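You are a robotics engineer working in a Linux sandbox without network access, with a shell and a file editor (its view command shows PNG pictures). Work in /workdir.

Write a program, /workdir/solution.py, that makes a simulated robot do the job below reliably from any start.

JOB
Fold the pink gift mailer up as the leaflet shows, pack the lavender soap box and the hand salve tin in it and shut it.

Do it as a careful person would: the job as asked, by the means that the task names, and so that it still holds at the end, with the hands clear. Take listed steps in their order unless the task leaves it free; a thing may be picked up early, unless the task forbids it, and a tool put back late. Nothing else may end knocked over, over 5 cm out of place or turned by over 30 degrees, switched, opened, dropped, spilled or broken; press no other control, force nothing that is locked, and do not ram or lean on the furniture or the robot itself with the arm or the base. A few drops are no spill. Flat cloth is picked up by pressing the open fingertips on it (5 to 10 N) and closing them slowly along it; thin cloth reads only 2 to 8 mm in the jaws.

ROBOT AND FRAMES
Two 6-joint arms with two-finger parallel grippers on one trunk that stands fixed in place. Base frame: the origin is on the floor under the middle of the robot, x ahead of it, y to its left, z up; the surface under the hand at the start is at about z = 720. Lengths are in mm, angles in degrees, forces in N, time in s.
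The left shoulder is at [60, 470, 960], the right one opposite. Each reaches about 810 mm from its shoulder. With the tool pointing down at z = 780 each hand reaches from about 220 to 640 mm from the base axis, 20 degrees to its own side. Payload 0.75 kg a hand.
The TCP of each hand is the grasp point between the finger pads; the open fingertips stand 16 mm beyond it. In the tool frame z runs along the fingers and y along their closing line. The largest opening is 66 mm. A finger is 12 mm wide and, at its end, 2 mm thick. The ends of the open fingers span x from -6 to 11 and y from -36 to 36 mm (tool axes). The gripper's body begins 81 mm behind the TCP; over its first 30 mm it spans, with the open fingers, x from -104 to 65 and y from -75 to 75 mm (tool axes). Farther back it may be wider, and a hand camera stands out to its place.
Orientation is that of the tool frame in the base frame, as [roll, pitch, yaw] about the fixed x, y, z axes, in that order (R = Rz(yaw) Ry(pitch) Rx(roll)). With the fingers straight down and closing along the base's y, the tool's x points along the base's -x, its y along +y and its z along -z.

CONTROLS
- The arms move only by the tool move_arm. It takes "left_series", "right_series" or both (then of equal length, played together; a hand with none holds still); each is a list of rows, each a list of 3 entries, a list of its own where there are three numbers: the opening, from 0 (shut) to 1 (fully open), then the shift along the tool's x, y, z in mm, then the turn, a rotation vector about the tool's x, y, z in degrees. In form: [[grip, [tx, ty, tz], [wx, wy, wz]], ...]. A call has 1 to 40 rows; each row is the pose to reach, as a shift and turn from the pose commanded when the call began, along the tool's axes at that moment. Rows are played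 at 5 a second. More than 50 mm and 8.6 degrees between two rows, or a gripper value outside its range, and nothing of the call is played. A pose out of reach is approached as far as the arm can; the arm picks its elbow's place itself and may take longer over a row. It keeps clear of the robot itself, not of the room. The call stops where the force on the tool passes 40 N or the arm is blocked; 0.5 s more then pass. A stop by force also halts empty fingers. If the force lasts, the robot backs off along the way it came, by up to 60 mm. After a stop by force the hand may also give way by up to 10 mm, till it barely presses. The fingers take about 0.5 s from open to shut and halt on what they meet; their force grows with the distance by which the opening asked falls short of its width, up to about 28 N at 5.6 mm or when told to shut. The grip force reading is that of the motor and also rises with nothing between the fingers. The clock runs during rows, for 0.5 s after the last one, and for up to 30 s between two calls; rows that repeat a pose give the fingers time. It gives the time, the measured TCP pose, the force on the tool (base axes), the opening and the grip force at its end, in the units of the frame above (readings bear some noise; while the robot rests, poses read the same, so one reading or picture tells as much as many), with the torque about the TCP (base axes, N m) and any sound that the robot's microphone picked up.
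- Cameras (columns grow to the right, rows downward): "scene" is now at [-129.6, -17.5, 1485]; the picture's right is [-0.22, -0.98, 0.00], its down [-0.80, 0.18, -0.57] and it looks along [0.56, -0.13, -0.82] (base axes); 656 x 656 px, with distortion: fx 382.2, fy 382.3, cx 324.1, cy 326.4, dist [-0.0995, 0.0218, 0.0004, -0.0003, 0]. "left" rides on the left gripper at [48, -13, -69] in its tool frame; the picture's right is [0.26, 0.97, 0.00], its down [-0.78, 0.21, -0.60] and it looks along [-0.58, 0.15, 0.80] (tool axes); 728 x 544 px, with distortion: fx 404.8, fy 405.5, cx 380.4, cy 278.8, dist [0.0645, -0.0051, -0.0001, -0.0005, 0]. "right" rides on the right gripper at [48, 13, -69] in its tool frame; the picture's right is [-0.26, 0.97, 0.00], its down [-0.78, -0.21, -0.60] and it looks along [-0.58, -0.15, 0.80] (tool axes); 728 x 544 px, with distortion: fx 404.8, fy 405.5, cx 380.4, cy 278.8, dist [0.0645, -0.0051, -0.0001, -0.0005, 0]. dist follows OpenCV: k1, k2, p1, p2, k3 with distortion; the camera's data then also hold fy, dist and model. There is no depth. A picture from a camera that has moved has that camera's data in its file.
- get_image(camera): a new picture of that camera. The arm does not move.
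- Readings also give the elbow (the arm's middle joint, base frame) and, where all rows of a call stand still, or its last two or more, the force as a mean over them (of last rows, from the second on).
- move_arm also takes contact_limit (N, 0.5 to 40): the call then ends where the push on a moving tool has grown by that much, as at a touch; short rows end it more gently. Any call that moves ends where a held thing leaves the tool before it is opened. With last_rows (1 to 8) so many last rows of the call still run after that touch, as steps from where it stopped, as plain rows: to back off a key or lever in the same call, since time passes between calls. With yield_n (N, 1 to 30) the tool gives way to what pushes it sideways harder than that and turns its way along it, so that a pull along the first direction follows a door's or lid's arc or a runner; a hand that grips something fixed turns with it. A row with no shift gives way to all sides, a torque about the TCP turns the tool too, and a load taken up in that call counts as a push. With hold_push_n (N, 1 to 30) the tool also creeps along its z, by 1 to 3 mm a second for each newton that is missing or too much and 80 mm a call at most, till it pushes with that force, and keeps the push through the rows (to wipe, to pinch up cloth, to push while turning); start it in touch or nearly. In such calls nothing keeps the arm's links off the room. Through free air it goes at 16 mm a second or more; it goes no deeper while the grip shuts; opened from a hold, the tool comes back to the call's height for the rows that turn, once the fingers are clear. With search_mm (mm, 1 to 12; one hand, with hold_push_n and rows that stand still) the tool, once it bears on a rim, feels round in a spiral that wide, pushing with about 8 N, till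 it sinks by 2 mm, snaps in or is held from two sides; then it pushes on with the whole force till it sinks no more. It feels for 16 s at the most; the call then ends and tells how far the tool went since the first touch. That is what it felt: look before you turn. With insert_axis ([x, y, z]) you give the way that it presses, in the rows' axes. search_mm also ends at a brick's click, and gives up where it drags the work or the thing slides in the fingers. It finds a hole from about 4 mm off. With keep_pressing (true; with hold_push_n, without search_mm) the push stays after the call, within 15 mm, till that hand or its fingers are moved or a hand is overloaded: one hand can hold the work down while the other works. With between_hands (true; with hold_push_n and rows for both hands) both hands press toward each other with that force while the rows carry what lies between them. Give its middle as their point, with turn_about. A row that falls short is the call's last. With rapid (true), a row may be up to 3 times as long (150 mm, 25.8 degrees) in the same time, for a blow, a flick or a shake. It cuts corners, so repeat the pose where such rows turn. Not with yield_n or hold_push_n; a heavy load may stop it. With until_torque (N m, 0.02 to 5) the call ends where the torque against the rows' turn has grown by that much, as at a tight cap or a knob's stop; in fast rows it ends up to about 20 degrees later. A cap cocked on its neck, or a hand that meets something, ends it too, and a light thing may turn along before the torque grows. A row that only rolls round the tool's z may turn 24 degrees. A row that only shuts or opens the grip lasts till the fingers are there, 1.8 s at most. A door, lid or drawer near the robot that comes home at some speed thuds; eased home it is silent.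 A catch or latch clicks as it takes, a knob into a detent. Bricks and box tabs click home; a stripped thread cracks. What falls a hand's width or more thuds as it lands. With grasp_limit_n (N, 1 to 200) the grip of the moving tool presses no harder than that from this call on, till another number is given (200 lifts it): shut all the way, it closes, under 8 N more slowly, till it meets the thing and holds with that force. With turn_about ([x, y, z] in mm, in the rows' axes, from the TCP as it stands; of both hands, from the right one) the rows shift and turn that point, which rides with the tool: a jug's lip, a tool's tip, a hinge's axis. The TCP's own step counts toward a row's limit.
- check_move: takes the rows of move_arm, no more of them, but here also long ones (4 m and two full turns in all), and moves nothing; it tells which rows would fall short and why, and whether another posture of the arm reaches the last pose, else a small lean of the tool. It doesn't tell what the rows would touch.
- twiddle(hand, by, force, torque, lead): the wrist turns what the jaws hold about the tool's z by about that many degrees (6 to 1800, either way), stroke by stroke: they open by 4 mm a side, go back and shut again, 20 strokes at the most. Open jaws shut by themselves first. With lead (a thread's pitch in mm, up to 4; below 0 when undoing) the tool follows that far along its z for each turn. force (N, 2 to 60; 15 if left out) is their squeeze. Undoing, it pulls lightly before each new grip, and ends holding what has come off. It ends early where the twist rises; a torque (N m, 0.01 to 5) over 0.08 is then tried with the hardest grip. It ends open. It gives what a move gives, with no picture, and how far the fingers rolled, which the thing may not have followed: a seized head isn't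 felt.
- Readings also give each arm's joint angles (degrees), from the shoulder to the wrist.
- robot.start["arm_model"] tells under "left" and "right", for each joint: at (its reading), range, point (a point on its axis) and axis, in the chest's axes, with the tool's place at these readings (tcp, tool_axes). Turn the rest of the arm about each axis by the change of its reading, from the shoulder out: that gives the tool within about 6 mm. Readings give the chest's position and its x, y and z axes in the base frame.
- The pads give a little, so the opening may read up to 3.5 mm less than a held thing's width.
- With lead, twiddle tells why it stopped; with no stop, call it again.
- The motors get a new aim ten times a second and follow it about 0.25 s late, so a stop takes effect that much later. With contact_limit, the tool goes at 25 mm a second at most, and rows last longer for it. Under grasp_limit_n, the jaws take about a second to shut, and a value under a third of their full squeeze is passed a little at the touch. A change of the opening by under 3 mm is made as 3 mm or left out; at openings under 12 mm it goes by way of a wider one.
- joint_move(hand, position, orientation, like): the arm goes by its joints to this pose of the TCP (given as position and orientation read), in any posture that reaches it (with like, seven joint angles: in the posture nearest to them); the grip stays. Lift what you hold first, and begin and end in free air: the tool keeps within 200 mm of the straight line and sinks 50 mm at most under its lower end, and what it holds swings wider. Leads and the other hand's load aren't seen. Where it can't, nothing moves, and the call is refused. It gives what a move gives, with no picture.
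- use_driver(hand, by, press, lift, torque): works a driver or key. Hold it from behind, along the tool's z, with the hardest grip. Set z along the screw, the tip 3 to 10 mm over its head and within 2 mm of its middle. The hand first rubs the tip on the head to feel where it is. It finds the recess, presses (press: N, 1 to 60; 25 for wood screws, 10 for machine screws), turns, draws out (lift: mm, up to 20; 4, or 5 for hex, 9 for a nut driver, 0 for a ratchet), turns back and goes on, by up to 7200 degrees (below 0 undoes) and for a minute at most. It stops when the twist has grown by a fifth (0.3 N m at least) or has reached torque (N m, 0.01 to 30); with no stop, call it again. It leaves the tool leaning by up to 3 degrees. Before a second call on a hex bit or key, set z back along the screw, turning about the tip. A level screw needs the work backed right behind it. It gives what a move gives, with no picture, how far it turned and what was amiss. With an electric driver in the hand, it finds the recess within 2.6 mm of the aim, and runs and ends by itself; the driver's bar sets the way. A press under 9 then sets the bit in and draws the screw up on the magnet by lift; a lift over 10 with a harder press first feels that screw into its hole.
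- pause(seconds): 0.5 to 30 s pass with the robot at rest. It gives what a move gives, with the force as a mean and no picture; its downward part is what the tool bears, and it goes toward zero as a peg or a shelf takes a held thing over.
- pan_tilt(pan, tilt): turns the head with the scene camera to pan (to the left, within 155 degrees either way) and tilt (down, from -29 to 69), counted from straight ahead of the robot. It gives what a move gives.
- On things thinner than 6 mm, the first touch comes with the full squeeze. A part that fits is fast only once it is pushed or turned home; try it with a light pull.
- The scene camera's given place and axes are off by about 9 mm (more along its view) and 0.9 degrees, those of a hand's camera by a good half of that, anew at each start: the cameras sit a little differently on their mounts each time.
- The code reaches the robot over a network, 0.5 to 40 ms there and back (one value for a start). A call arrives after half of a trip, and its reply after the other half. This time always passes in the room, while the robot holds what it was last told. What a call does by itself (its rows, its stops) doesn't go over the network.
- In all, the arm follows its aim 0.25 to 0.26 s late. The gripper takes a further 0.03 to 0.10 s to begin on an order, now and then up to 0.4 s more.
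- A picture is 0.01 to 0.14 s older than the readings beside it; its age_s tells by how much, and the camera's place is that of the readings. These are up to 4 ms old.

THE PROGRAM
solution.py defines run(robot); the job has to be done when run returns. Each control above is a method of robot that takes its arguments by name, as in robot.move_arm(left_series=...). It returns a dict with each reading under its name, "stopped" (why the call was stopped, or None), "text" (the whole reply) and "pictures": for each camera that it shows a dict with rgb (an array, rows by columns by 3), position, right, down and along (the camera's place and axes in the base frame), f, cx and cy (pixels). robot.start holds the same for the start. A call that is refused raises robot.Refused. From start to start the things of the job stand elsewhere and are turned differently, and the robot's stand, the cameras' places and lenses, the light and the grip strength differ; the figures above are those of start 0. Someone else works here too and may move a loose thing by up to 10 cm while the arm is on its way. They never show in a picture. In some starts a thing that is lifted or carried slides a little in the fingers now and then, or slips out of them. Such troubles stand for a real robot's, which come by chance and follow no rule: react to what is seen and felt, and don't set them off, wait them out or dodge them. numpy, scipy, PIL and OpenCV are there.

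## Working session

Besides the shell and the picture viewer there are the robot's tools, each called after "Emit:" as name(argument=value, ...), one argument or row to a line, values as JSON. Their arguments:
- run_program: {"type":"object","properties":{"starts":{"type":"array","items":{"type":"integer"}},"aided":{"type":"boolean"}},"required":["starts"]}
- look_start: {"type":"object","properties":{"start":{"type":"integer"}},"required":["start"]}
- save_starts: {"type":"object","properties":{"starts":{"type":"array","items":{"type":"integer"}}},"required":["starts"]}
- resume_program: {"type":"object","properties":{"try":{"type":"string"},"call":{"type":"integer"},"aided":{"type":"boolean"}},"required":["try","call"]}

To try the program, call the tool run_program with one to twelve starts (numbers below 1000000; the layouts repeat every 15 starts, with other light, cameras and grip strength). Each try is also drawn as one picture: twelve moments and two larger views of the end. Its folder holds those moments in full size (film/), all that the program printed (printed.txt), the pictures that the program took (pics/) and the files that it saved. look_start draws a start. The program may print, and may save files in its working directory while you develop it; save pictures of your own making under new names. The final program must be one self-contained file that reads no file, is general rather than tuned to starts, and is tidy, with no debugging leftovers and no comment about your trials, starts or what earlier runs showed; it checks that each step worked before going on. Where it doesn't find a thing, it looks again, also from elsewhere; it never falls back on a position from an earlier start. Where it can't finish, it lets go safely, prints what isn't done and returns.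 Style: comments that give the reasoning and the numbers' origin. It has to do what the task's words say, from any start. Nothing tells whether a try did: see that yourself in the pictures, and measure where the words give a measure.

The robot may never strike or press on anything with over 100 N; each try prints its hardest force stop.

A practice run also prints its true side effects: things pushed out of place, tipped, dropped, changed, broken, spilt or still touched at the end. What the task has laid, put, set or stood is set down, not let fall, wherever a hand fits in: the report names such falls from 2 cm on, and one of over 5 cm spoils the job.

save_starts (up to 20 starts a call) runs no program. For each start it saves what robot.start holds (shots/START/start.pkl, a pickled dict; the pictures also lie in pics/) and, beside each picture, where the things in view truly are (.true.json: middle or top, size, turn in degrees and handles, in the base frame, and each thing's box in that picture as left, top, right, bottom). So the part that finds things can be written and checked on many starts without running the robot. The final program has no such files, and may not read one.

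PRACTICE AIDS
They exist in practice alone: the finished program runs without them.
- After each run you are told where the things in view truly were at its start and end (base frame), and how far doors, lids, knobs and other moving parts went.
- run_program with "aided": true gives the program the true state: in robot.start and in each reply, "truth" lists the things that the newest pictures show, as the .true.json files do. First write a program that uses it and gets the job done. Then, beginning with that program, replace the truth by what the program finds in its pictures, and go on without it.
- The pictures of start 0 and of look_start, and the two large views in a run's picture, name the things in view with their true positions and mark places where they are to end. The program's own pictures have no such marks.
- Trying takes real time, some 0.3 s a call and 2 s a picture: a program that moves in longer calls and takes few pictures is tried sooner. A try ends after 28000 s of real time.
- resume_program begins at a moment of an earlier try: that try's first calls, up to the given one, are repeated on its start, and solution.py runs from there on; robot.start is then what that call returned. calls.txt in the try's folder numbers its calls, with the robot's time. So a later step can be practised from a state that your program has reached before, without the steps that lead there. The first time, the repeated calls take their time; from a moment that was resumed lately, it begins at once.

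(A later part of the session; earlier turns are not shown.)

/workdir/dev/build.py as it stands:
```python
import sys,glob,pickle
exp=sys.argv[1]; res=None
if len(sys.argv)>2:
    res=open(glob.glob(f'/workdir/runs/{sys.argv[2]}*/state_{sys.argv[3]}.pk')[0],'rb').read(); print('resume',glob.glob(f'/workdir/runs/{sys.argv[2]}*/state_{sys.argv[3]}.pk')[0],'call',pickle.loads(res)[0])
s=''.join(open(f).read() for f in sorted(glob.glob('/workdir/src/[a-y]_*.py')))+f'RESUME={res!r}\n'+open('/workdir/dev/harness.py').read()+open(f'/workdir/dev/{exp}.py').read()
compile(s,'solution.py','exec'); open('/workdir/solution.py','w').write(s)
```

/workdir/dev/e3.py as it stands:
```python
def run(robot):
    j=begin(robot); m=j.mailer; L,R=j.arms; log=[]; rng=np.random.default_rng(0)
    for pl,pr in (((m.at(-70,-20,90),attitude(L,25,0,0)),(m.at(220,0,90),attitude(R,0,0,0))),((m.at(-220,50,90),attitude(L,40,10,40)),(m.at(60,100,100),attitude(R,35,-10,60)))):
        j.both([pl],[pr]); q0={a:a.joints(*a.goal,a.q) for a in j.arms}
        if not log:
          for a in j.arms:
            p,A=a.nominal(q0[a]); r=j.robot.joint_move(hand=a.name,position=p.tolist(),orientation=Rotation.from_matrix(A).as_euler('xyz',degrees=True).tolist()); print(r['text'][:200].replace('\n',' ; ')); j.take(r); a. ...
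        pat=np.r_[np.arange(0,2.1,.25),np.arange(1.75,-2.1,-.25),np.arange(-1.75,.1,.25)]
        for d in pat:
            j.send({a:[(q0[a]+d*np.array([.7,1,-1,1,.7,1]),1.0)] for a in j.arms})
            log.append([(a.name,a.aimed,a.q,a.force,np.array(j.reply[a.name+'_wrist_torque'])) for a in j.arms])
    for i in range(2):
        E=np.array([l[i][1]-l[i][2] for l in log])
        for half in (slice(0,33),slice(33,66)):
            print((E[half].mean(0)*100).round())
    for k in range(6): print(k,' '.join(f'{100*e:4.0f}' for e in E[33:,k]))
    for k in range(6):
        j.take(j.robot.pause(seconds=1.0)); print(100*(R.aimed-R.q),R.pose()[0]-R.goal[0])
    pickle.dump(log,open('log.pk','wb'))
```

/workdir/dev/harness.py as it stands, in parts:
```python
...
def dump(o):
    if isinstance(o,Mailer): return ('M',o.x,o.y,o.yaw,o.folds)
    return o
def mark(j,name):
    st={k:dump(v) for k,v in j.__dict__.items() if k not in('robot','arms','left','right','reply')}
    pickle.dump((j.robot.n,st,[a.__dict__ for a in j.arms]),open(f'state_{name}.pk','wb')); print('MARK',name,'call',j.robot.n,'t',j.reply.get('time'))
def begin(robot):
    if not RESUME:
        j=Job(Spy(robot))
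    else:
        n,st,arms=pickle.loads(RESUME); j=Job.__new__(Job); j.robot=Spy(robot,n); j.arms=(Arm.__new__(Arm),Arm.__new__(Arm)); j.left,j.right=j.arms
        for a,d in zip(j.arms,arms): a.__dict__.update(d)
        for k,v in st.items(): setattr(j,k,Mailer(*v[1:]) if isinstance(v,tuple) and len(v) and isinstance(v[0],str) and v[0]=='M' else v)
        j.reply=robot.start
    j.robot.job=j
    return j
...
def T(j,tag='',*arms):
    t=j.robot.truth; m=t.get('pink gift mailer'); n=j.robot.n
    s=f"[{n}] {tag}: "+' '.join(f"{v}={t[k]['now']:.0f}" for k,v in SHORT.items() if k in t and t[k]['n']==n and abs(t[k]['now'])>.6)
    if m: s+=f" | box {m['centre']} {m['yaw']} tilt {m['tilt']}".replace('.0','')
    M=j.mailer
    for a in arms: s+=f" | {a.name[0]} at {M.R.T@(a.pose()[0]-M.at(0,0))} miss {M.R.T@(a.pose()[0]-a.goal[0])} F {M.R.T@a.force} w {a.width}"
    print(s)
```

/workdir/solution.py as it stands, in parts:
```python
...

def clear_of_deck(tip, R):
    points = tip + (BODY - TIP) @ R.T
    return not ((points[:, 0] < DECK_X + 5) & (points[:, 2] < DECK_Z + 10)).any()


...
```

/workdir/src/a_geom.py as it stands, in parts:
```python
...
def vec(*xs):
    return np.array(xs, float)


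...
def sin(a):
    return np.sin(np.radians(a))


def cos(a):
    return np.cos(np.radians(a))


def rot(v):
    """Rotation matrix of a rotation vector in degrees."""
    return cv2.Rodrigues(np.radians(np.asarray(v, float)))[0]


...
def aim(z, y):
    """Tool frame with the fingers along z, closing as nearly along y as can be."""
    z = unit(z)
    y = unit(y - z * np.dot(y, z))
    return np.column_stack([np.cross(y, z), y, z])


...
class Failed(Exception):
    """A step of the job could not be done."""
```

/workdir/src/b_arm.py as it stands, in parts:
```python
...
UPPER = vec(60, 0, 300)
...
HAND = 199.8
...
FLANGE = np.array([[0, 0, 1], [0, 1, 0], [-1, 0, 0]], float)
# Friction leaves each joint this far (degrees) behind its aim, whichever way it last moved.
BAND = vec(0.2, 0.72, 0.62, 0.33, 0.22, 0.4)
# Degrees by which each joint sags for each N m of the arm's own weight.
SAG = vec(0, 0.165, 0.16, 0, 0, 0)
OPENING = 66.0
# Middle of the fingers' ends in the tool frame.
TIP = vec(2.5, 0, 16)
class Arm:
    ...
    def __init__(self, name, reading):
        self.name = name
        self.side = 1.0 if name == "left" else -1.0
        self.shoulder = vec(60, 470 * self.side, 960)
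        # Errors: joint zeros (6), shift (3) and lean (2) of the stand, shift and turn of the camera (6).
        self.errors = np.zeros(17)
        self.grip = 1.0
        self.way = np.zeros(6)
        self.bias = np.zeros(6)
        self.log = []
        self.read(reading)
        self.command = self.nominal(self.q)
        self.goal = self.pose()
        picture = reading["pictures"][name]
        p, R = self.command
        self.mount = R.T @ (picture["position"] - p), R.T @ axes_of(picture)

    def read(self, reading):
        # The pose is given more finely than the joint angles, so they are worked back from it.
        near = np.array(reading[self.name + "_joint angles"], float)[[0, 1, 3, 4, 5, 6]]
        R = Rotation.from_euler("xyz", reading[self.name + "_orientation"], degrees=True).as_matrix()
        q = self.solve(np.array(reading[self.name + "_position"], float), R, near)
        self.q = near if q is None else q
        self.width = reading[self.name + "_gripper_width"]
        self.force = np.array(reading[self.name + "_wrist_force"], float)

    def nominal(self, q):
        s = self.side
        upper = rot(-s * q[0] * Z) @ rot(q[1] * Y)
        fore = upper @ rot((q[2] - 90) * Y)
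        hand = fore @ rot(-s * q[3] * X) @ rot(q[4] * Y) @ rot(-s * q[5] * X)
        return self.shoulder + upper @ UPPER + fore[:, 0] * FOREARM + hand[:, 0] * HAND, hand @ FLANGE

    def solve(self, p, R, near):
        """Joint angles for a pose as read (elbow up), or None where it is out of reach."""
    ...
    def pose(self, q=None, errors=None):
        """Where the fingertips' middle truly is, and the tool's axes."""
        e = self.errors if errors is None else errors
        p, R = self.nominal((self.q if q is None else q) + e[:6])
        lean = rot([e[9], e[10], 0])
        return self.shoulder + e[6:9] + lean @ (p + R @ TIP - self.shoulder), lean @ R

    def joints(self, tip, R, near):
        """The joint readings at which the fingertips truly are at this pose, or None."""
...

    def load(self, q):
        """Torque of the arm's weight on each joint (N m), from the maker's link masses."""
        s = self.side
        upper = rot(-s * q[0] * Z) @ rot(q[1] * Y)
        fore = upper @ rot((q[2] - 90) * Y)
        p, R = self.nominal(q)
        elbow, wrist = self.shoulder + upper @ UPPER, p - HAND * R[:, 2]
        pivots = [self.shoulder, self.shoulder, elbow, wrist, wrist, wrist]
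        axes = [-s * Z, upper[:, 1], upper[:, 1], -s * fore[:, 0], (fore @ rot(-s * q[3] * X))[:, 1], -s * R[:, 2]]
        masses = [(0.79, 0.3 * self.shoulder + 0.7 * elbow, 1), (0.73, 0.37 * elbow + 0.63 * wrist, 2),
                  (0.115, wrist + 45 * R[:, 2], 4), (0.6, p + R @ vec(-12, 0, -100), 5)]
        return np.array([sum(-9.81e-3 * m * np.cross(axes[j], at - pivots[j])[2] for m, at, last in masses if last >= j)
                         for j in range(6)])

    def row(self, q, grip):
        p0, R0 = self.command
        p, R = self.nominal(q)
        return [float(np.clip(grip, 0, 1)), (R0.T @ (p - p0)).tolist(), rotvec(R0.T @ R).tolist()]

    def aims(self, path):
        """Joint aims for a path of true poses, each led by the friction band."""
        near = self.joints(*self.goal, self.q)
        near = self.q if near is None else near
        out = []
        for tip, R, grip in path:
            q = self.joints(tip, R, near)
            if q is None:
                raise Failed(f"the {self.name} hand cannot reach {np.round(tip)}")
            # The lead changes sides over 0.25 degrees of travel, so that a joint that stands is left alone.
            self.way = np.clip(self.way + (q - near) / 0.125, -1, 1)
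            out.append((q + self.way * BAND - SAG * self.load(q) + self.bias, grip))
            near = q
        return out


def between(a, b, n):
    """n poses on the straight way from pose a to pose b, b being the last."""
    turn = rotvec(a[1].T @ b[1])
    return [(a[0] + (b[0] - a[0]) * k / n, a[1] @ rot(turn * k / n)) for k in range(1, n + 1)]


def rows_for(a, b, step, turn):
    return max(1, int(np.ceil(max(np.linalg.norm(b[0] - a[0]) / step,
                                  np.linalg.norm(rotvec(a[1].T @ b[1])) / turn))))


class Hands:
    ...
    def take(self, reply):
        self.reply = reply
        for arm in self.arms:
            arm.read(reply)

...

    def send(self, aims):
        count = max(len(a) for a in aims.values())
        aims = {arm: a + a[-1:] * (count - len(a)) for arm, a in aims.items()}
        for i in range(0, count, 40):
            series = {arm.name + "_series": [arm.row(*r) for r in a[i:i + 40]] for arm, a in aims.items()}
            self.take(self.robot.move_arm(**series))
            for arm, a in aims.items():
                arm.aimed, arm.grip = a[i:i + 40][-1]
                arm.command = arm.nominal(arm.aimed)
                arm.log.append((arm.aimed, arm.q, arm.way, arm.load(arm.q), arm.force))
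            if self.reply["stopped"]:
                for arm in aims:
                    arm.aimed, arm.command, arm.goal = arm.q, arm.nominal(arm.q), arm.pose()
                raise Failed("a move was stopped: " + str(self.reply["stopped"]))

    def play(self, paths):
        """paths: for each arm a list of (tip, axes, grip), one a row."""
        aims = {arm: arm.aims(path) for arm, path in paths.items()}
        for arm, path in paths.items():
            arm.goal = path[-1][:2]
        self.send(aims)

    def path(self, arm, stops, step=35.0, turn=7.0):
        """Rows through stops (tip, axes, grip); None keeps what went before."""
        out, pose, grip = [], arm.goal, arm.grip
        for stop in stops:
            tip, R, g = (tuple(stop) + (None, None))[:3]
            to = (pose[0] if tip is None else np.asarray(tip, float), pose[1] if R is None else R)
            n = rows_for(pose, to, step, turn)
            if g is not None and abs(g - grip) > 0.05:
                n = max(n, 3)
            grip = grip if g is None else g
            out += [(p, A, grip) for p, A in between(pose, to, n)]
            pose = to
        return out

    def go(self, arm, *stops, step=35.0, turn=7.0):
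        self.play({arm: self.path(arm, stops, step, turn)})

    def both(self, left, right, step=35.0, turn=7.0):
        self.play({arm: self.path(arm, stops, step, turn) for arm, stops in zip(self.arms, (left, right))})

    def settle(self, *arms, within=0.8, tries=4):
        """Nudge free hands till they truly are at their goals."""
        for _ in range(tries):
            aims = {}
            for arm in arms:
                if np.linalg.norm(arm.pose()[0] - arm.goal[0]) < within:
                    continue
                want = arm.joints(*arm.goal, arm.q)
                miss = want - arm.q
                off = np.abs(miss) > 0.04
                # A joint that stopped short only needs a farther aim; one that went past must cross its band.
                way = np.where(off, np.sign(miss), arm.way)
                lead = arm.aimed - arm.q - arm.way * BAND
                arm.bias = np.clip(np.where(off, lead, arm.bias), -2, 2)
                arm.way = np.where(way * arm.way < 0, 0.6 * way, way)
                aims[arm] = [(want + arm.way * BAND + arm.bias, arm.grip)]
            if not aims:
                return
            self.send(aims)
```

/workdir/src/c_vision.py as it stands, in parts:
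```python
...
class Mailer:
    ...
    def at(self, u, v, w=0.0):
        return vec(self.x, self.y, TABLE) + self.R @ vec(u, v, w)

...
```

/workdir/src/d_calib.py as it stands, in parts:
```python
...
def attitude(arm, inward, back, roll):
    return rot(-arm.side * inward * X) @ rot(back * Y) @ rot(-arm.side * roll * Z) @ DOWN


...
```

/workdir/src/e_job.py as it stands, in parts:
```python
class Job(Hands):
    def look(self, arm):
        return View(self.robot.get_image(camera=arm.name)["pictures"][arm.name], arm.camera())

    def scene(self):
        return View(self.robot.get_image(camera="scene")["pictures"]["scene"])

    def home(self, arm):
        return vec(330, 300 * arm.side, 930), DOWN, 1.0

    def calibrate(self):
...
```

```bash
cd /workdir && cat > /tmp/reg.py <<'E'
import pickle,numpy as np,sys
np.set_printoptions(precision=3,suppress=True,linewidth=200)
for f in sys.argv[1:]:
  for L in pickle.load(open(f,'rb')):
    A,Q,W,Tq,F=[np.array(x) for x in zip(*L)]
    E=A-Q
    for k in range(6):
        ok=np.abs(W[:,k])>.99
        cols=[W[:,k],np.ones(len(W))]+([Tq[:,k],W[:,k]*np.abs(Tq[:,k])] if k else [])
        M=np.column_stack(cols)[ok]; x=np.linalg.lstsq(M,E[ok,k],rcond=None)[0]; r=E[ok,k]-M@x
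        print(k,ok.sum(),x,'rms',r.std().round(3),'tau',Tq[:,k].min().round(2),Tq[:,k].max().round(2))
    print()
E
python3 /tmp/reg.py runs/011_start5/log.pk
```

```text
0 48 [ 0.327 -0.056] rms 0.134 tau 0.0 0.0
1 47 [ 0.14  -0.325 -0.116  0.092] rms 0.139 tau 4.12 9.27
2 49 [ 0.088 -0.049 -0.144  0.173] rms 0.217 tau 1.4 3.49
3 45 [ 0.156  0.044 -0.94   0.364] rms 0.299 tau -0.36 0.08
4 48 [ 0.116  0.081 -0.706  0.199] rms 0.225 tau -0.43 0.31
5 50 [ 0.462 -0.141  2.19  -1.812] rms 0.279 tau -0.02 0.06

0 51 [ 0.231 -0.021] rms 0.164 tau 0.0 0.0
1 49 [ 0.051  0.091 -0.182  0.102] rms 0.145 tau 4.1 8.84
2 51 [ 0.096 -0.001 -0.156  0.137] rms 0.249 tau 2.09 3.5
3 42 [ 0.291  0.138 -0.315 -0.429] rms 0.376 tau -0.41 0.06
4 49 [ 0.151  0.01  -0.559  0.157] rms 0.186 tau -0.5 0.32
5 51 [ 0.427 -0.127  3.19  -1.331] rms 0.343 tau -0.02 0.06
```

```bash
cd /workdir && python3 - <<'E'
s=open('src/b_arm.py').read()
s=s.replace('''# Friction leaves each joint this far (degrees) behind its aim, whichever way it last moved.
BAND = vec(0.2, 0.72, 0.62, 0.33, 0.22, 0.4)''','''# Friction leaves each joint this far (degrees) behind its aim, whichever way it last moved: so much
# when it bears nothing, and so much more for each N m.
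BAND = vec(0.27, 0.1, 0.09, 0.22, 0.13, 0.42)
BAND_LOADED = vec(0, 0.097, 0.155, 0.15, 0.18, 0)''')
s=s.replace("SAG = vec(0, 0.165, 0.16, 0, 0, 0)","SAG = vec(0, 0.165, 0.155, 0.6, 0.6, 0)")
s=s.replace("out.append((q + self.way * BAND - SAG * self.load(q) + self.bias, grip))","out.append((q + self.lead(q) + self.bias, grip))")
s=s.replace('''    def row(self, q, grip):''','''    def lead(self, q):
        """How far the aim must lie from q for the joints to come to rest at q."""
        load = self.load(q)
        return self.way * (BAND + BAND_LOADED * np.abs(load)) - SAG * load

    def row(self, q, grip):''')
i=s.index("    def send(self, aims):"); k=s.index("    def play(self, paths):")
s=s[:i]+'''    def send(self, aims):
        """Plays joint aims (with the grip) for one or both arms; steps too long for a row are split."""
        last = {arm: arm.aimed for arm in aims}
        rows = {arm: [] for arm in aims}
        for k in range(max(len(a) for a in aims.values())):
            now = {arm: a[min(k, len(a) - 1)] for arm, a in aims.items()}
            n = max(rows_for(arm.nominal(last[arm]), arm.nominal(q), 47, 8.2) for arm, (q, _) in now.items())
            for arm, (q, grip) in now.items():
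                rows[arm] += [(last[arm] + (q - last[arm]) * i / n, grip) for i in range(1, n + 1)]
                last[arm] = q
        for i in range(0, max(len(a) for a in rows.values()), 40):
            series = {arm.name + "_series": [arm.row(*r) for r in a[i:i + 40]] for arm, a in rows.items()}
            self.take(self.robot.move_arm(**series))
            for arm, a in rows.items():
                arm.aimed, arm.grip = a[i:i + 40][-1]
                arm.command = arm.nominal(arm.aimed)
                arm.log.append((arm.aimed, arm.q, arm.way, arm.load(arm.q), arm.force))
            if self.reply["stopped"]:
                for arm in aims:
                    arm.aimed, arm.command, arm.goal = arm.q, arm.nominal(arm.q), arm.pose()
                raise Failed("a move was stopped: " + str(self.reply["stopped"]))

'''+s[k:]
i=s.index("    def settle(self")
s=s[:i].rstrip()+"\n\n\n"
open('src/b_arm.py','w').write(s)
E
cat > dev/e5.py <<'E'
def run(robot):
    j=begin(robot); j.calibrate(); m=j.mailer; print(m.x,m.y,m.yaw); j.go(j.left,j.home(j.left)); mark(j,'cal')
E
cat > dev/e6.py <<'E'
def run(robot):
    j=begin(robot); m=j.mailer; L,R=j.arms; U,V=m.R[:,0],m.R[:,1]
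    lean=50
    A=aim(-U*sin(lean)-Z*cos(lean), Z)
    for cand in (A,aim(A[:,2],-Z)):
        print(R.joints(m.at(240,0,30),cand,R.q))
    if A[:,0]@V<0: A=aim(A[:,2],-Z)
    low=A[:,1]*(-1 if A[2,1]>0 else 1)*35   # lower finger's outer corner
    j.both([(m.at(-20,0,30),attitude(L,25,0,0),0.0),(m.at(-20,0,6),)],[(m.at(234,0,40)-low,A,1.0),(m.at(234,0,5)-low,)]); T(j,'above',L,R)
    j.both([(m.at(-20,0,-2),)],[(m.at(234,0,-0.5)-low,)],step=3); T(j,'down',L,R); print(m.R.T@(R.pose()[0]+low-m.at(0,0)))
    for u,w in ((226,-.5),(222,-.5),(219,-.5),(219,3),(218,8),(216,15),(212,25),(200,35),(190,35),(200,35),(240,35)):
        j.go(R,(m.at(u,0,w)-low,),step=3); T(j,f'{u} {w}',R); print('     tip',m.R.T@(R.pose()[0]+low-m.at(0,0)))
        if w in(3,25): j.look(R)
    j.look(R); j.scene()
E
python3 dev/build.py e5
```

```text
(no output)
```

Emit:
run_program(
  starts=[12],
  aided=true,
)

```text
start 12: the program ran to its end; ended at 43 s after 31 calls; force stops 0; side effects: none; picture: runs/012_start12/film.png
truly, at the start (base frame, mm): pink gift mailer middle [321.0, -16.0, 721.0], turned -89.0 degrees; lavender soap box middle [329.0, -363.0, 733.0], turned -86.0 degrees; pink gift mailer inside top [325.0, -16.0, 723.0], turned -89.0 degrees; hand salve tin middle [422.0, -363.0, 732.0], turned -90.0 degrees; pink gift mailer front wall middle [231.0, -18.0, 721.0], turned to 0.0 degrees (shut 90.0, open 0.0); pink gift mailer right front ear middle [233.0, -134.0, 721.0], turned to -0.0 degrees (shut 90.0, open 0.0); pink gift mailer right outer wall middle [322.0, -141.0, 721.0], turned to -0.0 degrees (shut 90.0, open 0.0); pink gift mailer back wall middle [411.0, -15.0, 721.0], turned to -0.0 degrees (shut 90.0, open 0.0); pink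 gift mailer left front ear middle [230.0, 99.0, 721.0], turned to -0.0 degrees (shut 90.0, open 0.0); pink gift mailer right wall top middle [323.0, -176.0, 721.0], turned to 0.0 degrees (shut 90.0, open 0.0); pink gift mailer left outer wall middle [319.0, 109.0, 721.0], turned to -0.0 degrees (shut 90.0, open 0.0); pink gift mailer right back ear middle [411.0, -131.0, 721.0], turned to 0.0 degrees (shut 90.0, open 0.0); outer shower door middle [168.0, -645.0, 944.0], slid to 0.0 (shut 0.0, open 580.0); bamboo gift tray middle [374.0, -363.0, 725.0], turned -90.0 degrees; pink gift mailer right inner wall middle [323.0, -210.0, 721.0], turned to 0.0 degrees (shut 90.0, open 0.0); pink gift mailer left wall top middle [319.0, 144.0, 721.0], turned to 0.0 degrees (shut 90.0, open 0.0)
truly, at the end (base frame, mm): pink gift mailer middle [321.0, -16.0, 721.0], turned -89.0 degrees; lavender soap box middle [329.0, -363.0, 733.0], turned -86.0 degrees; pink gift mailer inside top [325.0, -16.0, 723.0], turned -89.0 degrees; hand salve tin middle [422.0, -363.0, 732.0], turned -90.0 degrees; bamboo gift tray middle [374.0, -363.0, 725.0], turned -90.0 degrees; pink gift mailer right inner wall middle [323.0, -210.0, 721.0], turned to 0.0 degrees (shut 90.0, open 0.0); pink gift mailer right wall top middle [323.0, -176.0, 721.0], turned to 0.0 degrees (shut 90.0, open 0.0); pink gift mailer left inner wall middle [318.0, 178.0, 721.0], turned to 0.0 degrees (shut 90.0, open 0.0); pink gift mailer right outer wall middle [322.0, -141.0, 721.0], turned to -0.0 degrees (shut 90.0, open 0.0); pink gift mailer left wall top middle [319.0, 144.0, 721.0], turned to 0.0 degrees (shut 90.0, open 0.0); pink gift mailer right back ear middle [411.0, -131.0, 721.0], turned to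 0.0 degrees (shut 90.0, open 0.0); pink gift mailer right front ear middle [233.0, -134.0, 721.0], turned to -0.0 degrees (shut 90.0, open 0.0); pink gift mailer left outer wall middle [319.0, 109.0, 721.0], turned to -0.0 degrees (shut 90.0, open 0.0); pink gift mailer left back ear middle [408.0, 101.0, 721.0], turned to 0.0 degrees (shut 90.0, open 0.0); pink gift mailer left front ear middle [230.0, 99.0, 721.0], turned to -0.0 degrees (shut 90.0, open 0.0); pink gift mailer right lid wing middle [502.0, -119.0, 721.0], turned to 0.0 degrees (shut 90.0, open 0.0)
truly, parts that move: pink gift mailer front wall turns from 90 (shut) to 0 (open) degrees: 0 at the start, 0 to 0 on the way, 0 at the end; pink gift mailer right front ear turns from 90 (shut) to 0 (open) degrees: -0 at the start, -0 to -0 on the way, -0 at the end; pink gift mailer right outer wall turns from 90 (shut) to 0 (open) degrees: -0 at the start, -0 to -0 on the way, -0 at the end; pink gift mailer back wall turns from 90 (shut) to 0 (open) degrees: -0 at the start, -0 to -0 on the way, -0 at the end; pink gift mailer left front ear turns from 90 (shut) to 0 (open) degrees: -0 at the start, -0 to -0 on the way, -0 at the end; pink gift mailer right wall top turns from 90 (shut) to 0 (open) degrees: 0 at the start, 0 to 0 on the way, 0 at the end; pink gift mailer left outer wall turns from 90 (shut) to 0 (open) degrees: -0 at the start, -0 to -0 on the way, -0 at the end; pink gift mailer right back ear turns from 90 (shut) to 0 (open) degrees: 0 at the start, 0 to 0 on the way, 0 at the end
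no view (10, 25, -55)
no view (50, -10, 30)
no view (10, 25, -55)
no view (50, -10, 30)
calibrated [0.2 0.2 0.1 0.2 0.1 0.2 0.4 0.2 0.2 0.3 0.1 0.1] [-0.3 -0.5 -0.4  1.7 -1.5 -0.6 -0.3  1.6 -0.4 -0.   0.6 -5.2 -1.1  6.  -0.2  0.2  0.1] [-0.6 -0.2  0.2  1.3 -1.  -2.1  0.3 -1.6  0.4  0.1  0.2 -4.  -0.2  1.8 -0.4  0.1 -0.1]
325.2947462930204 -17.22150905090367 -89.49393622211792
MARK cal call 31 t 43.0
```

```bash
cd /workdir && python3 dev/build.py e6 012 cal
```

```text
resume /workdir/runs/012_start12/state_cal.pk call 31
```

Emit:
resume_program(
  try="runs/012_start12",
  call=31,
  aided=true,
)

```text
start 12: the program crashed; ended at 43 s after 0 calls; force stops 0; side effects: none; picture: runs/013_start12/film.png
truly, at the start (base frame, mm): pink gift mailer middle [321.0, -16.0, 721.0], turned -89.0 degrees; lavender soap box middle [329.0, -363.0, 733.0], turned -86.0 degrees; pink gift mailer inside top [325.0, -16.0, 723.0], turned -89.0 degrees; hand salve tin middle [422.0, -363.0, 732.0], turned -90.0 degrees; pink gift mailer front wall middle [231.0, -18.0, 721.0], turned to 0.0 degrees (shut 90.0, open 0.0); pink gift mailer right front ear middle [233.0, -134.0, 721.0], turned to -0.0 degrees (shut 90.0, open 0.0); pink gift mailer right outer wall middle [322.0, -141.0, 721.0], turned to -0.0 degrees (shut 90.0, open 0.0); pink gift mailer back wall middle [411.0, -15.0, 721.0], turned to -0.0 degrees (shut 90.0, open 0.0); pink gift mailer left front ear middle [230.0, 99.0, 721.0], turned to -0.0 degrees (shut 90.0, open 0.0); pink gift mailer right wall top middle [323.0, -176.0, 721.0], turned to 0.0 degrees (shut 90.0, open 0.0); pink gift mailer left outer wall middle [319.0, 109.0, 721.0], turned to -0.0 degrees (shut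 90.0, open 0.0); pink gift mailer right back ear middle [411.0, -131.0, 721.0], turned to 0.0 degrees (shut 90.0, open 0.0); outer shower door middle [168.0, -645.0, 944.0], slid to 0.0 (shut 0.0, open 580.0); bamboo gift tray middle [374.0, -363.0, 725.0], turned -90.0 degrees; pink gift mailer right inner wall middle [323.0, -210.0, 721.0], turned to 0.0 degrees (shut 90.0, open 0.0); pink gift mailer left wall top middle [319.0, 144.0, 721.0], turned to 0.0 degrees (shut 90.0, open 0.0)
truly, at the end (base frame, mm): pink gift mailer middle [321.0, -16.0, 721.0], turned -89.0 degrees; lavender soap box middle [329.0, -363.0, 733.0], turned -86.0 degrees; pink gift mailer inside top [325.0, -16.0, 723.0], turned -89.0 degrees; hand salve tin middle [422.0, -363.0, 732.0], turned -90.0 degrees; bamboo gift tray middle [374.0, -363.0, 725.0], turned -90.0 degrees; pink gift mailer right inner wall middle [323.0, -210.0, 721.0], turned to 0.0 degrees (shut 90.0, open 0.0); pink gift mailer right wall top middle [323.0, -176.0, 721.0], turned to 0.0 degrees (shut 90.0, open 0.0); pink gift mailer left inner wall middle [318.0, 178.0, 721.0], turned to 0.0 degrees (shut 90.0, open 0.0); pink gift mailer right outer wall middle [322.0, -141.0, 721.0], turned to -0.0 degrees (shut 90.0, open 0.0); pink gift mailer left wall top middle [319.0, 144.0, 721.0], turned to 0.0 degrees (shut 90.0, open 0.0); pink gift mailer right back ear middle [411.0, -131.0, 721.0], turned to 0.0 degrees (shut 90.0, open 0.0); pink gift mailer right front ear middle [233.0, -134.0, 721.0], turned to -0.0 degrees (shut 90.0, open 0.0); pink gift mailer left outer wall middle [319.0, 109.0, 721.0], turned to -0.0 degrees (shut 90.0, open 0.0); pink gift mailer left back ear middle [408.0, 101.0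, 721.0], turned to 0.0 degrees (shut 90.0, open 0.0); pink gift mailer left front ear middle [230.0, 99.0, 721.0], turned to -0.0 degrees (shut 90.0, open 0.0); pink gift mailer right lid wing middle [502.0, -119.0, 721.0], turned to 0.0 degrees (shut 90.0, open 0.0)
truly, parts that move: pink gift mailer front wall turns from 90 (shut) to 0 (open) degrees: 0 at the start, 0 to 0 on the way, 0 at the end; pink gift mailer right front ear turns from 90 (shut) to 0 (open) degrees: -0 at the start, -0 to -0 on the way, -0 at the end; pink gift mailer right outer wall turns from 90 (shut) to 0 (open) degrees: -0 at the start, -0 to -0 on the way, -0 at the end; pink gift mailer back wall turns from 90 (shut) to 0 (open) degrees: -0 at the start, -0 to -0 on the way, -0 at the end; pink gift mailer left front ear turns from 90 (shut) to 0 (open) degrees: -0 at the start, -0 to -0 on the way, -0 at the end; pink gift mailer right wall top turns from 90 (shut) to 0 (open) degrees: 0 at the start, 0 to 0 on the way, 0 at the end; pink gift mailer left outer wall turns from 90 (shut) to 0 (open) degrees: -0 at the start, -0 to -0 on the way, -0 at the end; pink gift mailer right back ear turns from 90 (shut) to 0 (open) degrees: 0 at the start, 0 to 0 on the way, 0 at the end
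[ 10.8  32.4 135.1  87.7  49.8 -71.7]
[ 11.   32.2 136.1  88.6  49.8 107.3]
Traceback (most recent call last):
  File "solution.py", line 622, in run
    j.both([(m.at(-20,0,30),attitude(L,25,0,0),0.0),(m.at(-20,0,6),)],[(m.at(234,0,40)-low,A,1.0),(m.at(234,0,5)-low,)]); T(j,'above',L,R)
    ~~~~~~^^^^^^^^^^^^^^^^^^^^^^^^^^^^^^^^^^^^^^^^^^^^^^^^^^^^^^^^^^^^^^^^^^^^^^^^^^^^^^^^^^^^^^^^^^^^^^^^^^^^^^^^^^^^^^
  File "solution.py", line 268, in both
    self.play({arm: self.path(arm, stops, step, turn) for arm, stops in zip(self.arms, (left, right))})
    ~~~~~~~~~^^^^^^^^^^^^^^^^^^^^^^^^^^^^^^^^^^^^^^^^^^^^^^^^^^^^^^^^^^^^^^^^^^^^^^^^^^^^^^^^^^^^^^^^^^
  File "solution.py", line 245, in play
    aims = {arm: arm.aims(path) for arm, path in paths.items()}
                 ~~~~~~~~^^^^^^
  File "solution.py", line 182, in aims
    raise Failed(f"the {self.name} hand cannot reach {np.round(tip)}")
<run_path>.Failed: the right hand cannot reach [ 329. -256.  842.]
```

```bash
cd /workdir && cat > dev/dry.py <<'E'
"""Kinematic dry run of solution.py (resume builds only): checks reach and row limits."""
import runpy,pickle,os,sys,numpy as np
from scipy.spatial.transform import Rotation
g=runpy.run_path('/workdir/solution.py'); os.makedirs('/tmp/dry',exist_ok=True); os.chdir('/tmp/dry')
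st=pickle.load(open('/workdir/shots/12/start.pkl','rb'))
class Fake:
    class Refused(Exception): pass
    def __init__(s):
        n,_,arms=pickle.loads(g['RESUME']); s.arms={}; s.t=0
        for d in arms:
            a=g['Arm'].__new__(g['Arm']); a.__dict__.update(d); s.arms[a.name]=a
        s.start=s.reply()
    def reply(s):
        r=dict(stopped=None,text='',pictures=st['pictures'],time=s.t,truth=[])
        for n,a in s.arms.items():
            p,R=a.nominal(a.q); r[n+'_position']=p; r[n+'_orientation']=Rotation.from_matrix(R).as_euler('xyz',degrees=True)
            r[n+'_joint angles']=np.insert(a.q,2,0); r[n+'_gripper_width']=round(66*a.grip,1); r[n+'_wrist_force']=[0,0,0]; r[n+'_finger_force']=0; r[n+'_wrist_torque']=[0,0,0]
        return r
    def move_arm(s,**kw):
        for n,a in s.arms.items():
            if n+'_series' not in kw: continue
            p0,R0=a.command; last=(p0,R0)
            for grip,t,w in kw[n+'_series']:
                p,R=p0+R0@np.array(t),R0@g['rot'](w)
                assert g['rows_for'](last,(p,R),50,8.6)==1,'row too long'
                q=a.solve(p,R,a.q); last=(p,R)
                if np.abs(q-a.q).max()>25: print('  DRY big joint step',n,(q-a.q).round(),q.round())
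                a.way=np.clip(a.way+(q-a.q)/.125,-1,1); a.q=q+g['SAG']*a.load(q); a.grip=grip
                tip,A=a.pose()
                if not g['clear_of_deck'](tip,A): print('  DRY deck',n,tip.round())
                low=(tip+(g['BODY']-g['TIP'])@A.T)[:,2].min()
                if low<724: print('  DRY body low',n,tip.round(),low.round())
            a.command=last; k=len(kw[n+'_series'])
        s.t+=.5+.2*k
        return s.reply()
    def get_image(s,camera): return s.reply()
    def pause(s,seconds): return s.reply()
    def pan_tilt(s,**kw): return s.reply()
    def joint_move(s,hand,position,orientation,like=None):
        a=s.arms[hand]; a.command=(np.array(position),Rotation.from_euler('xyz',orientation,degrees=True).as_matrix()); a.q=a.solve(*a.command,a.q if like is None else np.delete(like,2)); return s.reply()
if '-q' in sys.argv: g['run'].__globals__['T']=lambda *a:None
f=Fake(); g['run'](f); print('dry ok, time',round(f.t))
E
python3 - <<'E'
s=open('/workdir/src/b_arm.py').read()
s=s.rstrip()+'''

    def swing(self, arm, tip, R, grip=None, near=None):
        """Rows to a pose by way of the joints, which never leaves their ranges."""
        start = arm.joints(*arm.goal, arm.q)
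        start = arm.q if start is None else start
        end = arm.joints(tip, R, POSTURE if near is None else near)
        if end is None:
            raise Failed(f"the {arm.name} hand cannot reach {np.round(tip)}")
        n = int(np.abs(end - start).max() / 7) + 1
        return [(*arm.pose(start + (end - start) * k / n), arm.grip if grip is None else grip) for k in range(1, n + 1)]


'''
s=s.replace("OPENING = 66.0\n","# The wrist is kept bent one way, so that it never passes through its straight, singular posture.\nPOSTURE = vec(0, 0, 90, 0, 500, 0)\nOPENING = 66.0\n")
open('/workdir/src/b_arm.py','w').write(s)
s=open('/workdir/dev/e6.py').read()
s=s.replace("j.both([(m.at(-20,0,30),attitude(L,25,0,0),0.0),(m.at(-20,0,6),)],[(m.at(234,0,40)-low,A,1.0),(m.at(234,0,5)-low,)])","j.play({R:j.swing(R,m.at(234,0,60)-low,A)}); j.both([(m.at(-20,0,30),attitude(L,25,0,0),0.0),(m.at(-20,0,6),)],[(m.at(234,0,5)-low,)])")
open('/workdir/dev/e6.py','w').write(s)
E
python3 dev/build.py e6 012 cal; python3 dev/dry.py -q | tail
```

```text
resume /workdir/runs/012_start12/state_cal.pk call 31
     tip [211.4  -1.7  27. ]
   MSG 44 
     tip [198.    2.   38.6]
   MSG 45 
     tip [188.9  -0.2  31.8]
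   MSG 46 
     tip [201.1  -0.   38.1]
   MSG 47 
     tip [241.   -0.1  37.8]
dry ok, time 24
```

```bash
cd /workdir && sed -i "s/stopped=None,text=''/stopped=None,text='time'/" dev/dry.py && python3 dev/dry.py -q | grep -v tip
```

```text
[ 10.8  32.4 135.1  87.7  49.8 -71.7]
[ 11.   32.2 136.1  88.6  49.8 107.3]
[234.8   0.9  -2.7]
dry ok, time 24
```

Emit:
resume_program(
  try="runs/012_start12",
  call=31,
  aided=true,
)

```text
start 12: the program ran to its end; ended at 68 s after 18 calls; force stops 0; side effects: gift mailer is still touched; picture: runs/014_start12/film.png
truly, at the start (base frame, mm): pink gift mailer middle [321.0, -16.0, 721.0], turned -89.0 degrees; lavender soap box middle [329.0, -363.0, 733.0], turned -86.0 degrees; pink gift mailer inside top [325.0, -16.0, 723.0], turned -89.0 degrees; hand salve tin middle [422.0, -363.0, 732.0], turned -90.0 degrees; pink gift mailer front wall middle [231.0, -18.0, 721.0], turned to 0.0 degrees (shut 90.0, open 0.0); pink gift mailer right front ear middle [233.0, -134.0, 721.0], turned to -0.0 degrees (shut 90.0, open 0.0); pink gift mailer right outer wall middle [322.0, -141.0, 721.0], turned to -0.0 degrees (shut 90.0, open 0.0); pink gift mailer back wall middle [411.0, -15.0, 721.0], turned to -0.0 degrees (shut 90.0, open 0.0); pink gift mailer left front ear middle [230.0, 99.0, 721.0], turned to -0.0 degrees (shut 90.0, open 0.0); pink gift mailer right wall top middle [323.0, -176.0, 721.0], turned to 0.0 degrees (shut 90.0, open 0.0); pink gift mailer left outer wall middle [319.0, 109.0, 721.0], turned to -0.0 degrees (shut 90.0, open 0.0); pink gift mailer right back ear middle [411.0, -131.0, 721.0], turned to 0.0 degrees (shut 90.0, open 0.0); outer shower door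 middle [168.0, -645.0, 944.0], slid to 0.0 (shut 0.0, open 580.0); bamboo gift tray middle [374.0, -363.0, 725.0], turned -90.0 degrees; pink gift mailer right inner wall middle [323.0, -210.0, 721.0], turned to 0.0 degrees (shut 90.0, open 0.0); pink gift mailer left wall top middle [319.0, 144.0, 721.0], turned to 0.0 degrees (shut 90.0, open 0.0)
truly, at the end (base frame, mm): pink gift mailer middle [323.0, -19.0, 721.0], turned -89.0 degrees; lavender soap box middle [329.0, -363.0, 733.0], turned -86.0 degrees; pink gift mailer inside top [327.0, -18.0, 723.0], turned -89.0 degrees; pink gift mailer right inner wall middle [326.0, -213.0, 722.0], turned to 0.7 degrees (shut 90.0, open 0.0); pink gift mailer back wall middle [413.0, -17.0, 721.0], turned to 0.0 degrees (shut 90.0, open 0.0); pink gift mailer front wall middle [232.0, -20.0, 722.0], turned to 0.0 degrees (shut 90.0, open 0.0); pink gift mailer right wall top middle [326.0, -178.0, 722.0], turned to 0.8 degrees (shut 90.0, open 0.0); pink gift mailer left outer wall middle [320.0, 106.0, 722.0], turned to 0.0 degrees (shut 90.0, open 0.0); pink gift mailer right outer wall middle [325.0, -144.0, 721.0], turned to -0.0 degrees (shut 90.0, open 0.0); pink gift mailer left back ear middle [410.0, 99.0, 722.0], turned to 0.0 degrees (shut 90.0, open 0.0); pink gift mailer left front ear middle [231.0, 96.0, 722.0], turned to 0.0 degrees (shut 90.0, open 0.0); pink gift mailer left wall top middle [319.0, 141.0, 722.0], turned to -0.0 degrees (shut 90.0, open 0.0); bamboo gift tray middle [374.0, -363.0, 725.0], turned -90.0 degrees; pink gift mailer right front ear middle [236.0, -136.0, 722.0], turned to 0.0 degrees (shut 90.0, open 0.0); pink gift mailer right back ear middle [414.0, -133.0, 722.0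], turned to 0.0 degrees (shut 90.0, open 0.0); pink gift mailer left inner wall middle [319.0, 176.0, 722.0], turned to -0.0 degrees (shut 90.0, open 0.0)
truly, parts that move: pink gift mailer front wall turns from 90 (shut) to 0 (open) degrees: 0 at the start, 0 to 0 on the way, 0 at the end; pink gift mailer right front ear turns from 90 (shut) to 0 (open) degrees: -0 at the start, -0 to -0 on the way, 0 at the end; pink gift mailer right outer wall turns from 90 (shut) to 0 (open) degrees: -0 at the start, -0 to -0 on the way, -0 at the end; pink gift mailer back wall turns from 90 (shut) to 0 (open) degrees: -0 at the start, -0 to -0 on the way, 0 at the end; pink gift mailer left front ear turns from 90 (shut) to 0 (open) degrees: -0 at the start, -0 to -0 on the way, 0 at the end; pink gift mailer right wall top turns from 90 (shut) to 0 (open) degrees: 0 at the start, 0 to 0.8 on the way, 0.8 at the end; pink gift mailer left outer wall turns from 90 (shut) to 0 (open) degrees: -0 at the start, -0 to -0 on the way, 0 at the end; pink gift mailer right back ear turns from 90 (shut) to 0 (open) degrees: 0 at the start, 0 to 0 on the way, 0 at the end
[ 10.8  32.4 135.1  87.7  49.8 -71.7]
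[ 11.   32.2 136.1  88.6  49.8 107.3]
[33] above:  | box [321, -16, 721] -89 tilt 0 | l at [-19.5  -0.3   6.5] miss [ 0.5 -0.3  0.5] F [-2.6 -2.4  1.3] w 0.0 | r at [211.9  -1.3  31.9] miss [ 0.4 -1.3  0.1] F [ 0.3 -1.7  2.2] w 66.0
[34] down:  | box [322, -18, 721] -89 tilt 0 | l at [-16.4   1.4   3.6] miss [3.6 1.4 5.6] F [-7.  -3.1 11.9] w 0.0 | r at [212.1  -0.6  26.7] miss [ 0.6 -0.6  0.4] F [ 2.1 -2.8  5.5] w 65.9
[234.6  -0.6  -0.1]
[35] 226 -0.5:  | box [322, -19, 721] -89 tilt 0 | r at [212.    1.2  26.3] miss [8.5 1.2 0. ] F [14.1 -7.5 17.1] w 65.5
     tip [234.5   1.2  -0.5]
[36] 222 -0.5:  | box [322, -19, 721] -89 tilt 0 | r at [211.8   1.8  26.2] miss [12.3  1.8 -0.1] F [ 20.9 -10.1  22.9] w 65.1
     tip [234.3   1.8  -0.6]
[37] 219 -0.5:  | box [322, -19, 721] -89 tilt 0 | r at [210.7   2.8  26.4] miss [14.2  2.8  0.1] F [18.3 -8.7 19.7] w 65.3
     tip [233.2   2.8  -0.4]
[38] 219 3:  | box [322, -18, 721] -89 tilt 0 | r at [204.9   2.1  26.6] miss [ 8.4  2.1 -3.2] F [ 6.5 -0.2 -2.2] w 66.0
     tip [227.4   2.1  -0.2]
[40] 218 8: rT=1 rI=1 | box [322, -18, 721] -89 tilt 0 | r at [197.7  -1.1  33. ] miss [ 2.2 -1.1 -1.8] F [-0.6  0.3 -2.4] w 66.0
     tip [220.2  -1.1   6.2]
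[41] 216 15: rT=1 rI=1 | box [322, -18, 721] -89 tilt 0 | r at [194.5   0.6  41.5] miss [ 1.   0.6 -0.3] F [-0.1  1.  -3. ] w 66.0
     tip [217.    0.6  14.7]
[42] 212 25: rT=1 rI=1 | box [322, -18, 721] -89 tilt 0 | r at [190.6   1.1  51.6] miss [ 1.1  1.1 -0.2] F [-0.6  2.1 -2.4] w 66.0
     tip [213.1   1.1  24.8]
[44] 200 35: rT=1 rI=1 | box [322, -18, 721] -89 tilt 0 | r at [178.7  -1.3  61.3] miss [ 1.2 -1.3 -0.5] F [ 0.3 -0.3 -1.6] w 66.0
     tip [201.2  -1.3  34.5]
[45] 190 35: rT=1 rI=1 | box [323, -18, 721] -89 tilt 0 | r at [168.5  -0.4  61.6] miss [ 1.  -0.4 -0.2] F [ 1.5 -1.5  1.1] w 66.0
     tip [191.   -0.4  34.8]
[46] 200 35: rT=1 rI=1 | box [323, -18, 721] -89 tilt 0 | r at [176.6   0.4  62.9] miss [-0.9  0.4  1.1] F [-1.5  1.9 -3.2] w 66.0
     tip [199.1   0.4  36.1]
[47] 240 35: rT=1 rI=1 | box [323, -19, 721] -89 tilt 0 | r at [217.6   1.3  62.7] miss [0.1 1.3 0.9] F [-1.9  1.8 -2.3] w 66.0
     tip [240.1   1.3  35.9]
```

```bash
cd /workdir && cat > /tmp/k.py <<'E'
import pickle,runpy,numpy as np
g=runpy.run_path('/workdir/solution.py'); np.set_printoptions(precision=3)
log=pickle.load(open('runs/010_start12/log.pk','rb'))
_,_,arms=pickle.loads(g['RESUME']); rot=g['rot'];X,Y,Z=np.eye(3)
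for i in range(2):
    a=g['Arm'].__new__(g['Arm']); a.__dict__.update(arms[i])
    for half in (log[:33],log[33:]):
        TT=[];EE=[];LL=[]
        for l in half:
            _,aim,q,F,M=l[i]; p,R=a.nominal(q); J=[]
            for k in range(6):
                d=np.zeros(6); d[k]=1e-3; p2,R2=a.nominal(q+d); J.append(np.r_[(p2-p)/1000/np.radians(1e-3),g['rotvec'](R2@R.T)/1e-3])
            TT.append(np.array(J)@np.r_[F,M]); EE.append(aim-q); LL.append(a.load(q))
        TT,EE,LL=map(np.array,(TT,EE,LL))
        for k in range(6):
            x=np.polyfit(EE[:,k],TT[:,k],1); print(a.name,k,'Nm/deg',x,'rms',(TT[:,k]-np.polyval(x,EE[:,k])).std().round(3),'load',LL[:,k].mean().round(2),'sd',EE[:,k].std().round(2))
E
python3 /tmp/k.py
```

```text
left 0 Nm/deg [ 0.355 -0.041] rms 0.257 load 0.0 sd 0.23
left 1 Nm/deg [-0.323 -0.161] rms 0.288 load 6.46 sd 0.63
left 2 Nm/deg [-1.55  -0.676] rms 0.409 load 2.74 sd 0.47
left 3 Nm/deg [-0.101  0.   ] rms 0.116 load -0.07 sd 0.26
left 4 Nm/deg [1.003 0.045] rms 0.409 load 0.17 sd 0.24
left 5 Nm/deg [-0.09   0.013] rms 0.035 load 0.03 sd 0.36
left 0 Nm/deg [ 0.843 -0.02 ] rms 0.31 load 0.0 sd 0.24
left 1 Nm/deg [-0.32  -0.171] rms 0.271 load 5.9 sd 0.53
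left 2 Nm/deg [-1.729 -0.715] rms 0.374 load 2.21 sd 0.36
left 3 Nm/deg [-0.537  0.062] rms 0.174 load -0.27 sd 0.24
left 4 Nm/deg [ 0.99  -0.203] rms 0.413 load -0.24 sd 0.17
left 5 Nm/deg [-0.107  0.   ] rms 0.035 load 0.04 sd 0.27
right 0 Nm/deg [-0.427  0.052] rms 0.155 load 0.0 sd 0.31
right 1 Nm/deg [-0.009  0.106] rms 0.226 load 5.32 sd 0.52
right 2 Nm/deg [-2.007 -0.74 ] rms 0.374 load 2.48 sd 0.43
right 3 Nm/deg [-0.256  0.011] rms 0.101 load 0.04 sd 0.23
right 4 Nm/deg [ 0.276 -0.048] rms 0.542 load 0.03 sd 0.15
right 5 Nm/deg [-0.078 -0.002] rms 0.034 load -0.0 sd 0.36
right 0 Nm/deg [0.86  0.096] rms 0.211 load 0.0 sd 0.25
right 1 Nm/deg [-0.423 -0.283] rms 0.312 load 6.96 sd 0.66
right 2 Nm/deg [-1.441 -0.573] rms 0.38 load 2.91 sd 0.47
right 3 Nm/deg [-0.145  0.028] rms 0.086 load -0.16 sd 0.39
right 4 Nm/deg [1.565 0.183] rms 0.315 load 0.13 sd 0.18
right 5 Nm/deg [0.028 0.011] rms 0.03 load 0.01 sd 0.33
```

```bash
cd /workdir && python3 - <<'E'
s=open('src/b_arm.py').read()
i=s.index("    def load(self, q):"); k=s.index("    def row(self, q, grip):")
s=s[:i]+'''    def torques(self, q, push):
        """Torques on the joints (N m): from the arm's weight, and from a force that pushes the fingertips."""
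        s = self.side
        upper = rot(-s * q[0] * Z) @ rot(q[1] * Y)
        fore = upper @ rot((q[2] - 90) * Y)
        p, R = self.nominal(q)
        elbow, wrist = self.shoulder + upper @ UPPER, p - HAND * R[:, 2]
        pivots = np.array([self.shoulder, self.shoulder, elbow, wrist, wrist, wrist])
        axes = np.array([-s * Z, upper[:, 1], upper[:, 1], -s * fore[:, 0], (fore @ rot(-s * q[3] * X))[:, 1],
                         -s * R[:, 2]])

        def of(force, at, joints):
            return 1e-3 * (np.cross(at - pivots, force) * axes).sum(1) * (np.arange(6) < joints)

        # Masses of the maker's links: upper arm, forearm, wrist and gripper.
        weight = (of(-7.75 * Z, 0.3 * self.shoulder + 0.7 * elbow, 2) + of(-7.16 * Z, 0.37 * elbow + 0.63 * wrist, 3)
                  + of(-1.13 * Z, wrist + 45 * R[:, 2], 5) + of(-5.89 * Z, p + R @ vec(-12, 0, -100), 6))
        return weight, of(push, p + R @ TIP, 6)

    def lead(self, q, force):
        """How far the aim must lie from q for the arm to come to rest at q, pressing with this force."""
        load = sum(self.torques(q, -force))
        return self.way * (BAND + BAND_LOADED * np.abs(load)) - SAG * load

'''+s[k:]
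s=s.replace("SAG = vec(0, 0.165, 0.155, 0.6, 0.6, 0)","SAG = vec(0.5, 0.165, 0.155, 0.6, 0.6, 0.6)")
s=s.replace("for tip, R, grip in path:\n            q = self.joints","for tip, R, grip, force in path:\n            q = self.joints")
s=s.replace("self.lead(q) + self.bias","self.lead(q, force)")
s=s.replace("        self.bias = np.zeros(6)\n","        self.push = np.zeros(3)\n")
s=s.replace("arm.log.append((arm.aimed, arm.q, arm.way, arm.load(arm.q), arm.force))","arm.log.append((arm.aimed, arm.q, arm.way, arm.force, self.reply[arm.name + '_wrist_torque']))")
s=s.replace("            arm.goal = path[-1][:2]\n","            arm.goal, arm.push = path[-1][:2], path[-1][3]\n")
i=s.index("    def path(self, arm"); k=s.index("    def go(self, arm")
s=s[:i]+'''    def path(self, arm, stops, step=35.0, turn=7.0):
        """Rows through stops (tip, axes, grip, force to press with); None keeps what went before."""
        out, pose, grip, push = [], arm.goal, arm.grip, arm.push
        for stop in stops:
            tip, R, g, f = (tuple(stop) + (None,) * 3)[:4]
            to = (pose[0] if tip is None else np.asarray(tip, float), pose[1] if R is None else R)
            f = push if f is None else f * np.ones(3)
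            n = max(rows_for(pose, to, step, turn), int(np.linalg.norm(f - push) / 5))
            if g is not None and abs(g - grip) > 0.05:
                n = max(n, 3)
            grip = grip if g is None else g
            out += [(p, A, grip, push + (f - push) * (k + 1) / n) for k, (p, A) in enumerate(between(pose, to, n))]
            pose, push = to, f
        return out

'''+s[k:]
s=s.replace("arm.grip if grip is None else grip) for k in range(1, n + 1)]","arm.grip if grip is None else grip, np.zeros(3))\n                for k in range(1, n + 1)]")
open('src/b_arm.py','w').write(s)
h=open('dev/harness.py').read()
h=h.replace("        for a,d in zip(j.arms,arms): a.__dict__.update(d)\n","        for a,d in zip(j.arms,arms): a.push=np.zeros(3); a.__dict__.update(d); a.log=[]\n")
open('dev/harness.py','w').write(h)
d=open('dev/dry.py').read()
d=d.replace("a.q=q+g['SAG']*a.load(q)","a.q=q+g['SAG']*a.torques(q,np.zeros(3))[0]")
open('dev/dry.py','w').write(d)
E
cat > dev/e6.py <<'E'
def run(robot):
    j=begin(robot); m=j.mailer; L,R=j.arms; U,V=m.R[:,0],m.R[:,1]
    lean=35
    A=aim(-U*sin(lean)-Z*cos(lean), Z)
    if A[:,0]@V<0: A=aim(A[:,2],-Z)
    low=A[:,1]*(-1 if A[2,1]>0 else 1)*33+vec(0,0,-2*sin(lean))  # lower finger's inner corner, at the height of its lowest
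    def tip(): print('     tip',m.R.T@(R.pose()[0]+low-m.at(0,0)))
    j.play({R:j.swing(R,m.at(234,0,60)-low,A)}); j.both([(m.at(-20,0,30),attitude(L,25,0,0),0.0),(m.at(-20,0,6),)],[(m.at(229,0,8)-low,)]); T(j,'above',L,R)
    j.go(L,(m.at(-20,0,3.3),),(None,None,None,-12*Z),step=3); T(j,'hold',L)
    j.go(R,(m.at(229,0,0)-low,),(None,None,None,-2*Z),step=3); T(j,'down',R); tip()
    j.go(R,(m.at(224,0,0)-low,None,None,-6*U-Z),step=3); T(j,'in',R); tip()
    for a in (2,5,10,20,30):
        rad=U*cos(a)+Z*sin(a)
        j.go(R,(m.at(163.1,0,0)+61*rad-low,None,None,-6*rad),step=3); T(j,f'{a}',R); tip()
    j.look(R)
    j.go(R,(m.at(240,0,30)-low,None,None,0),step=10); T(j,'off',R)
    j.look(R); j.scene()
    pickle.dump([a.log for a in j.arms],open('log.pk','wb'))
E
python3 dev/build.py e6 012 cal; python3 dev/dry.py -q | grep -v tip
```

```text
resume /workdir/runs/012_start12/state_cal.pk call 31
dry ok, time 20
```

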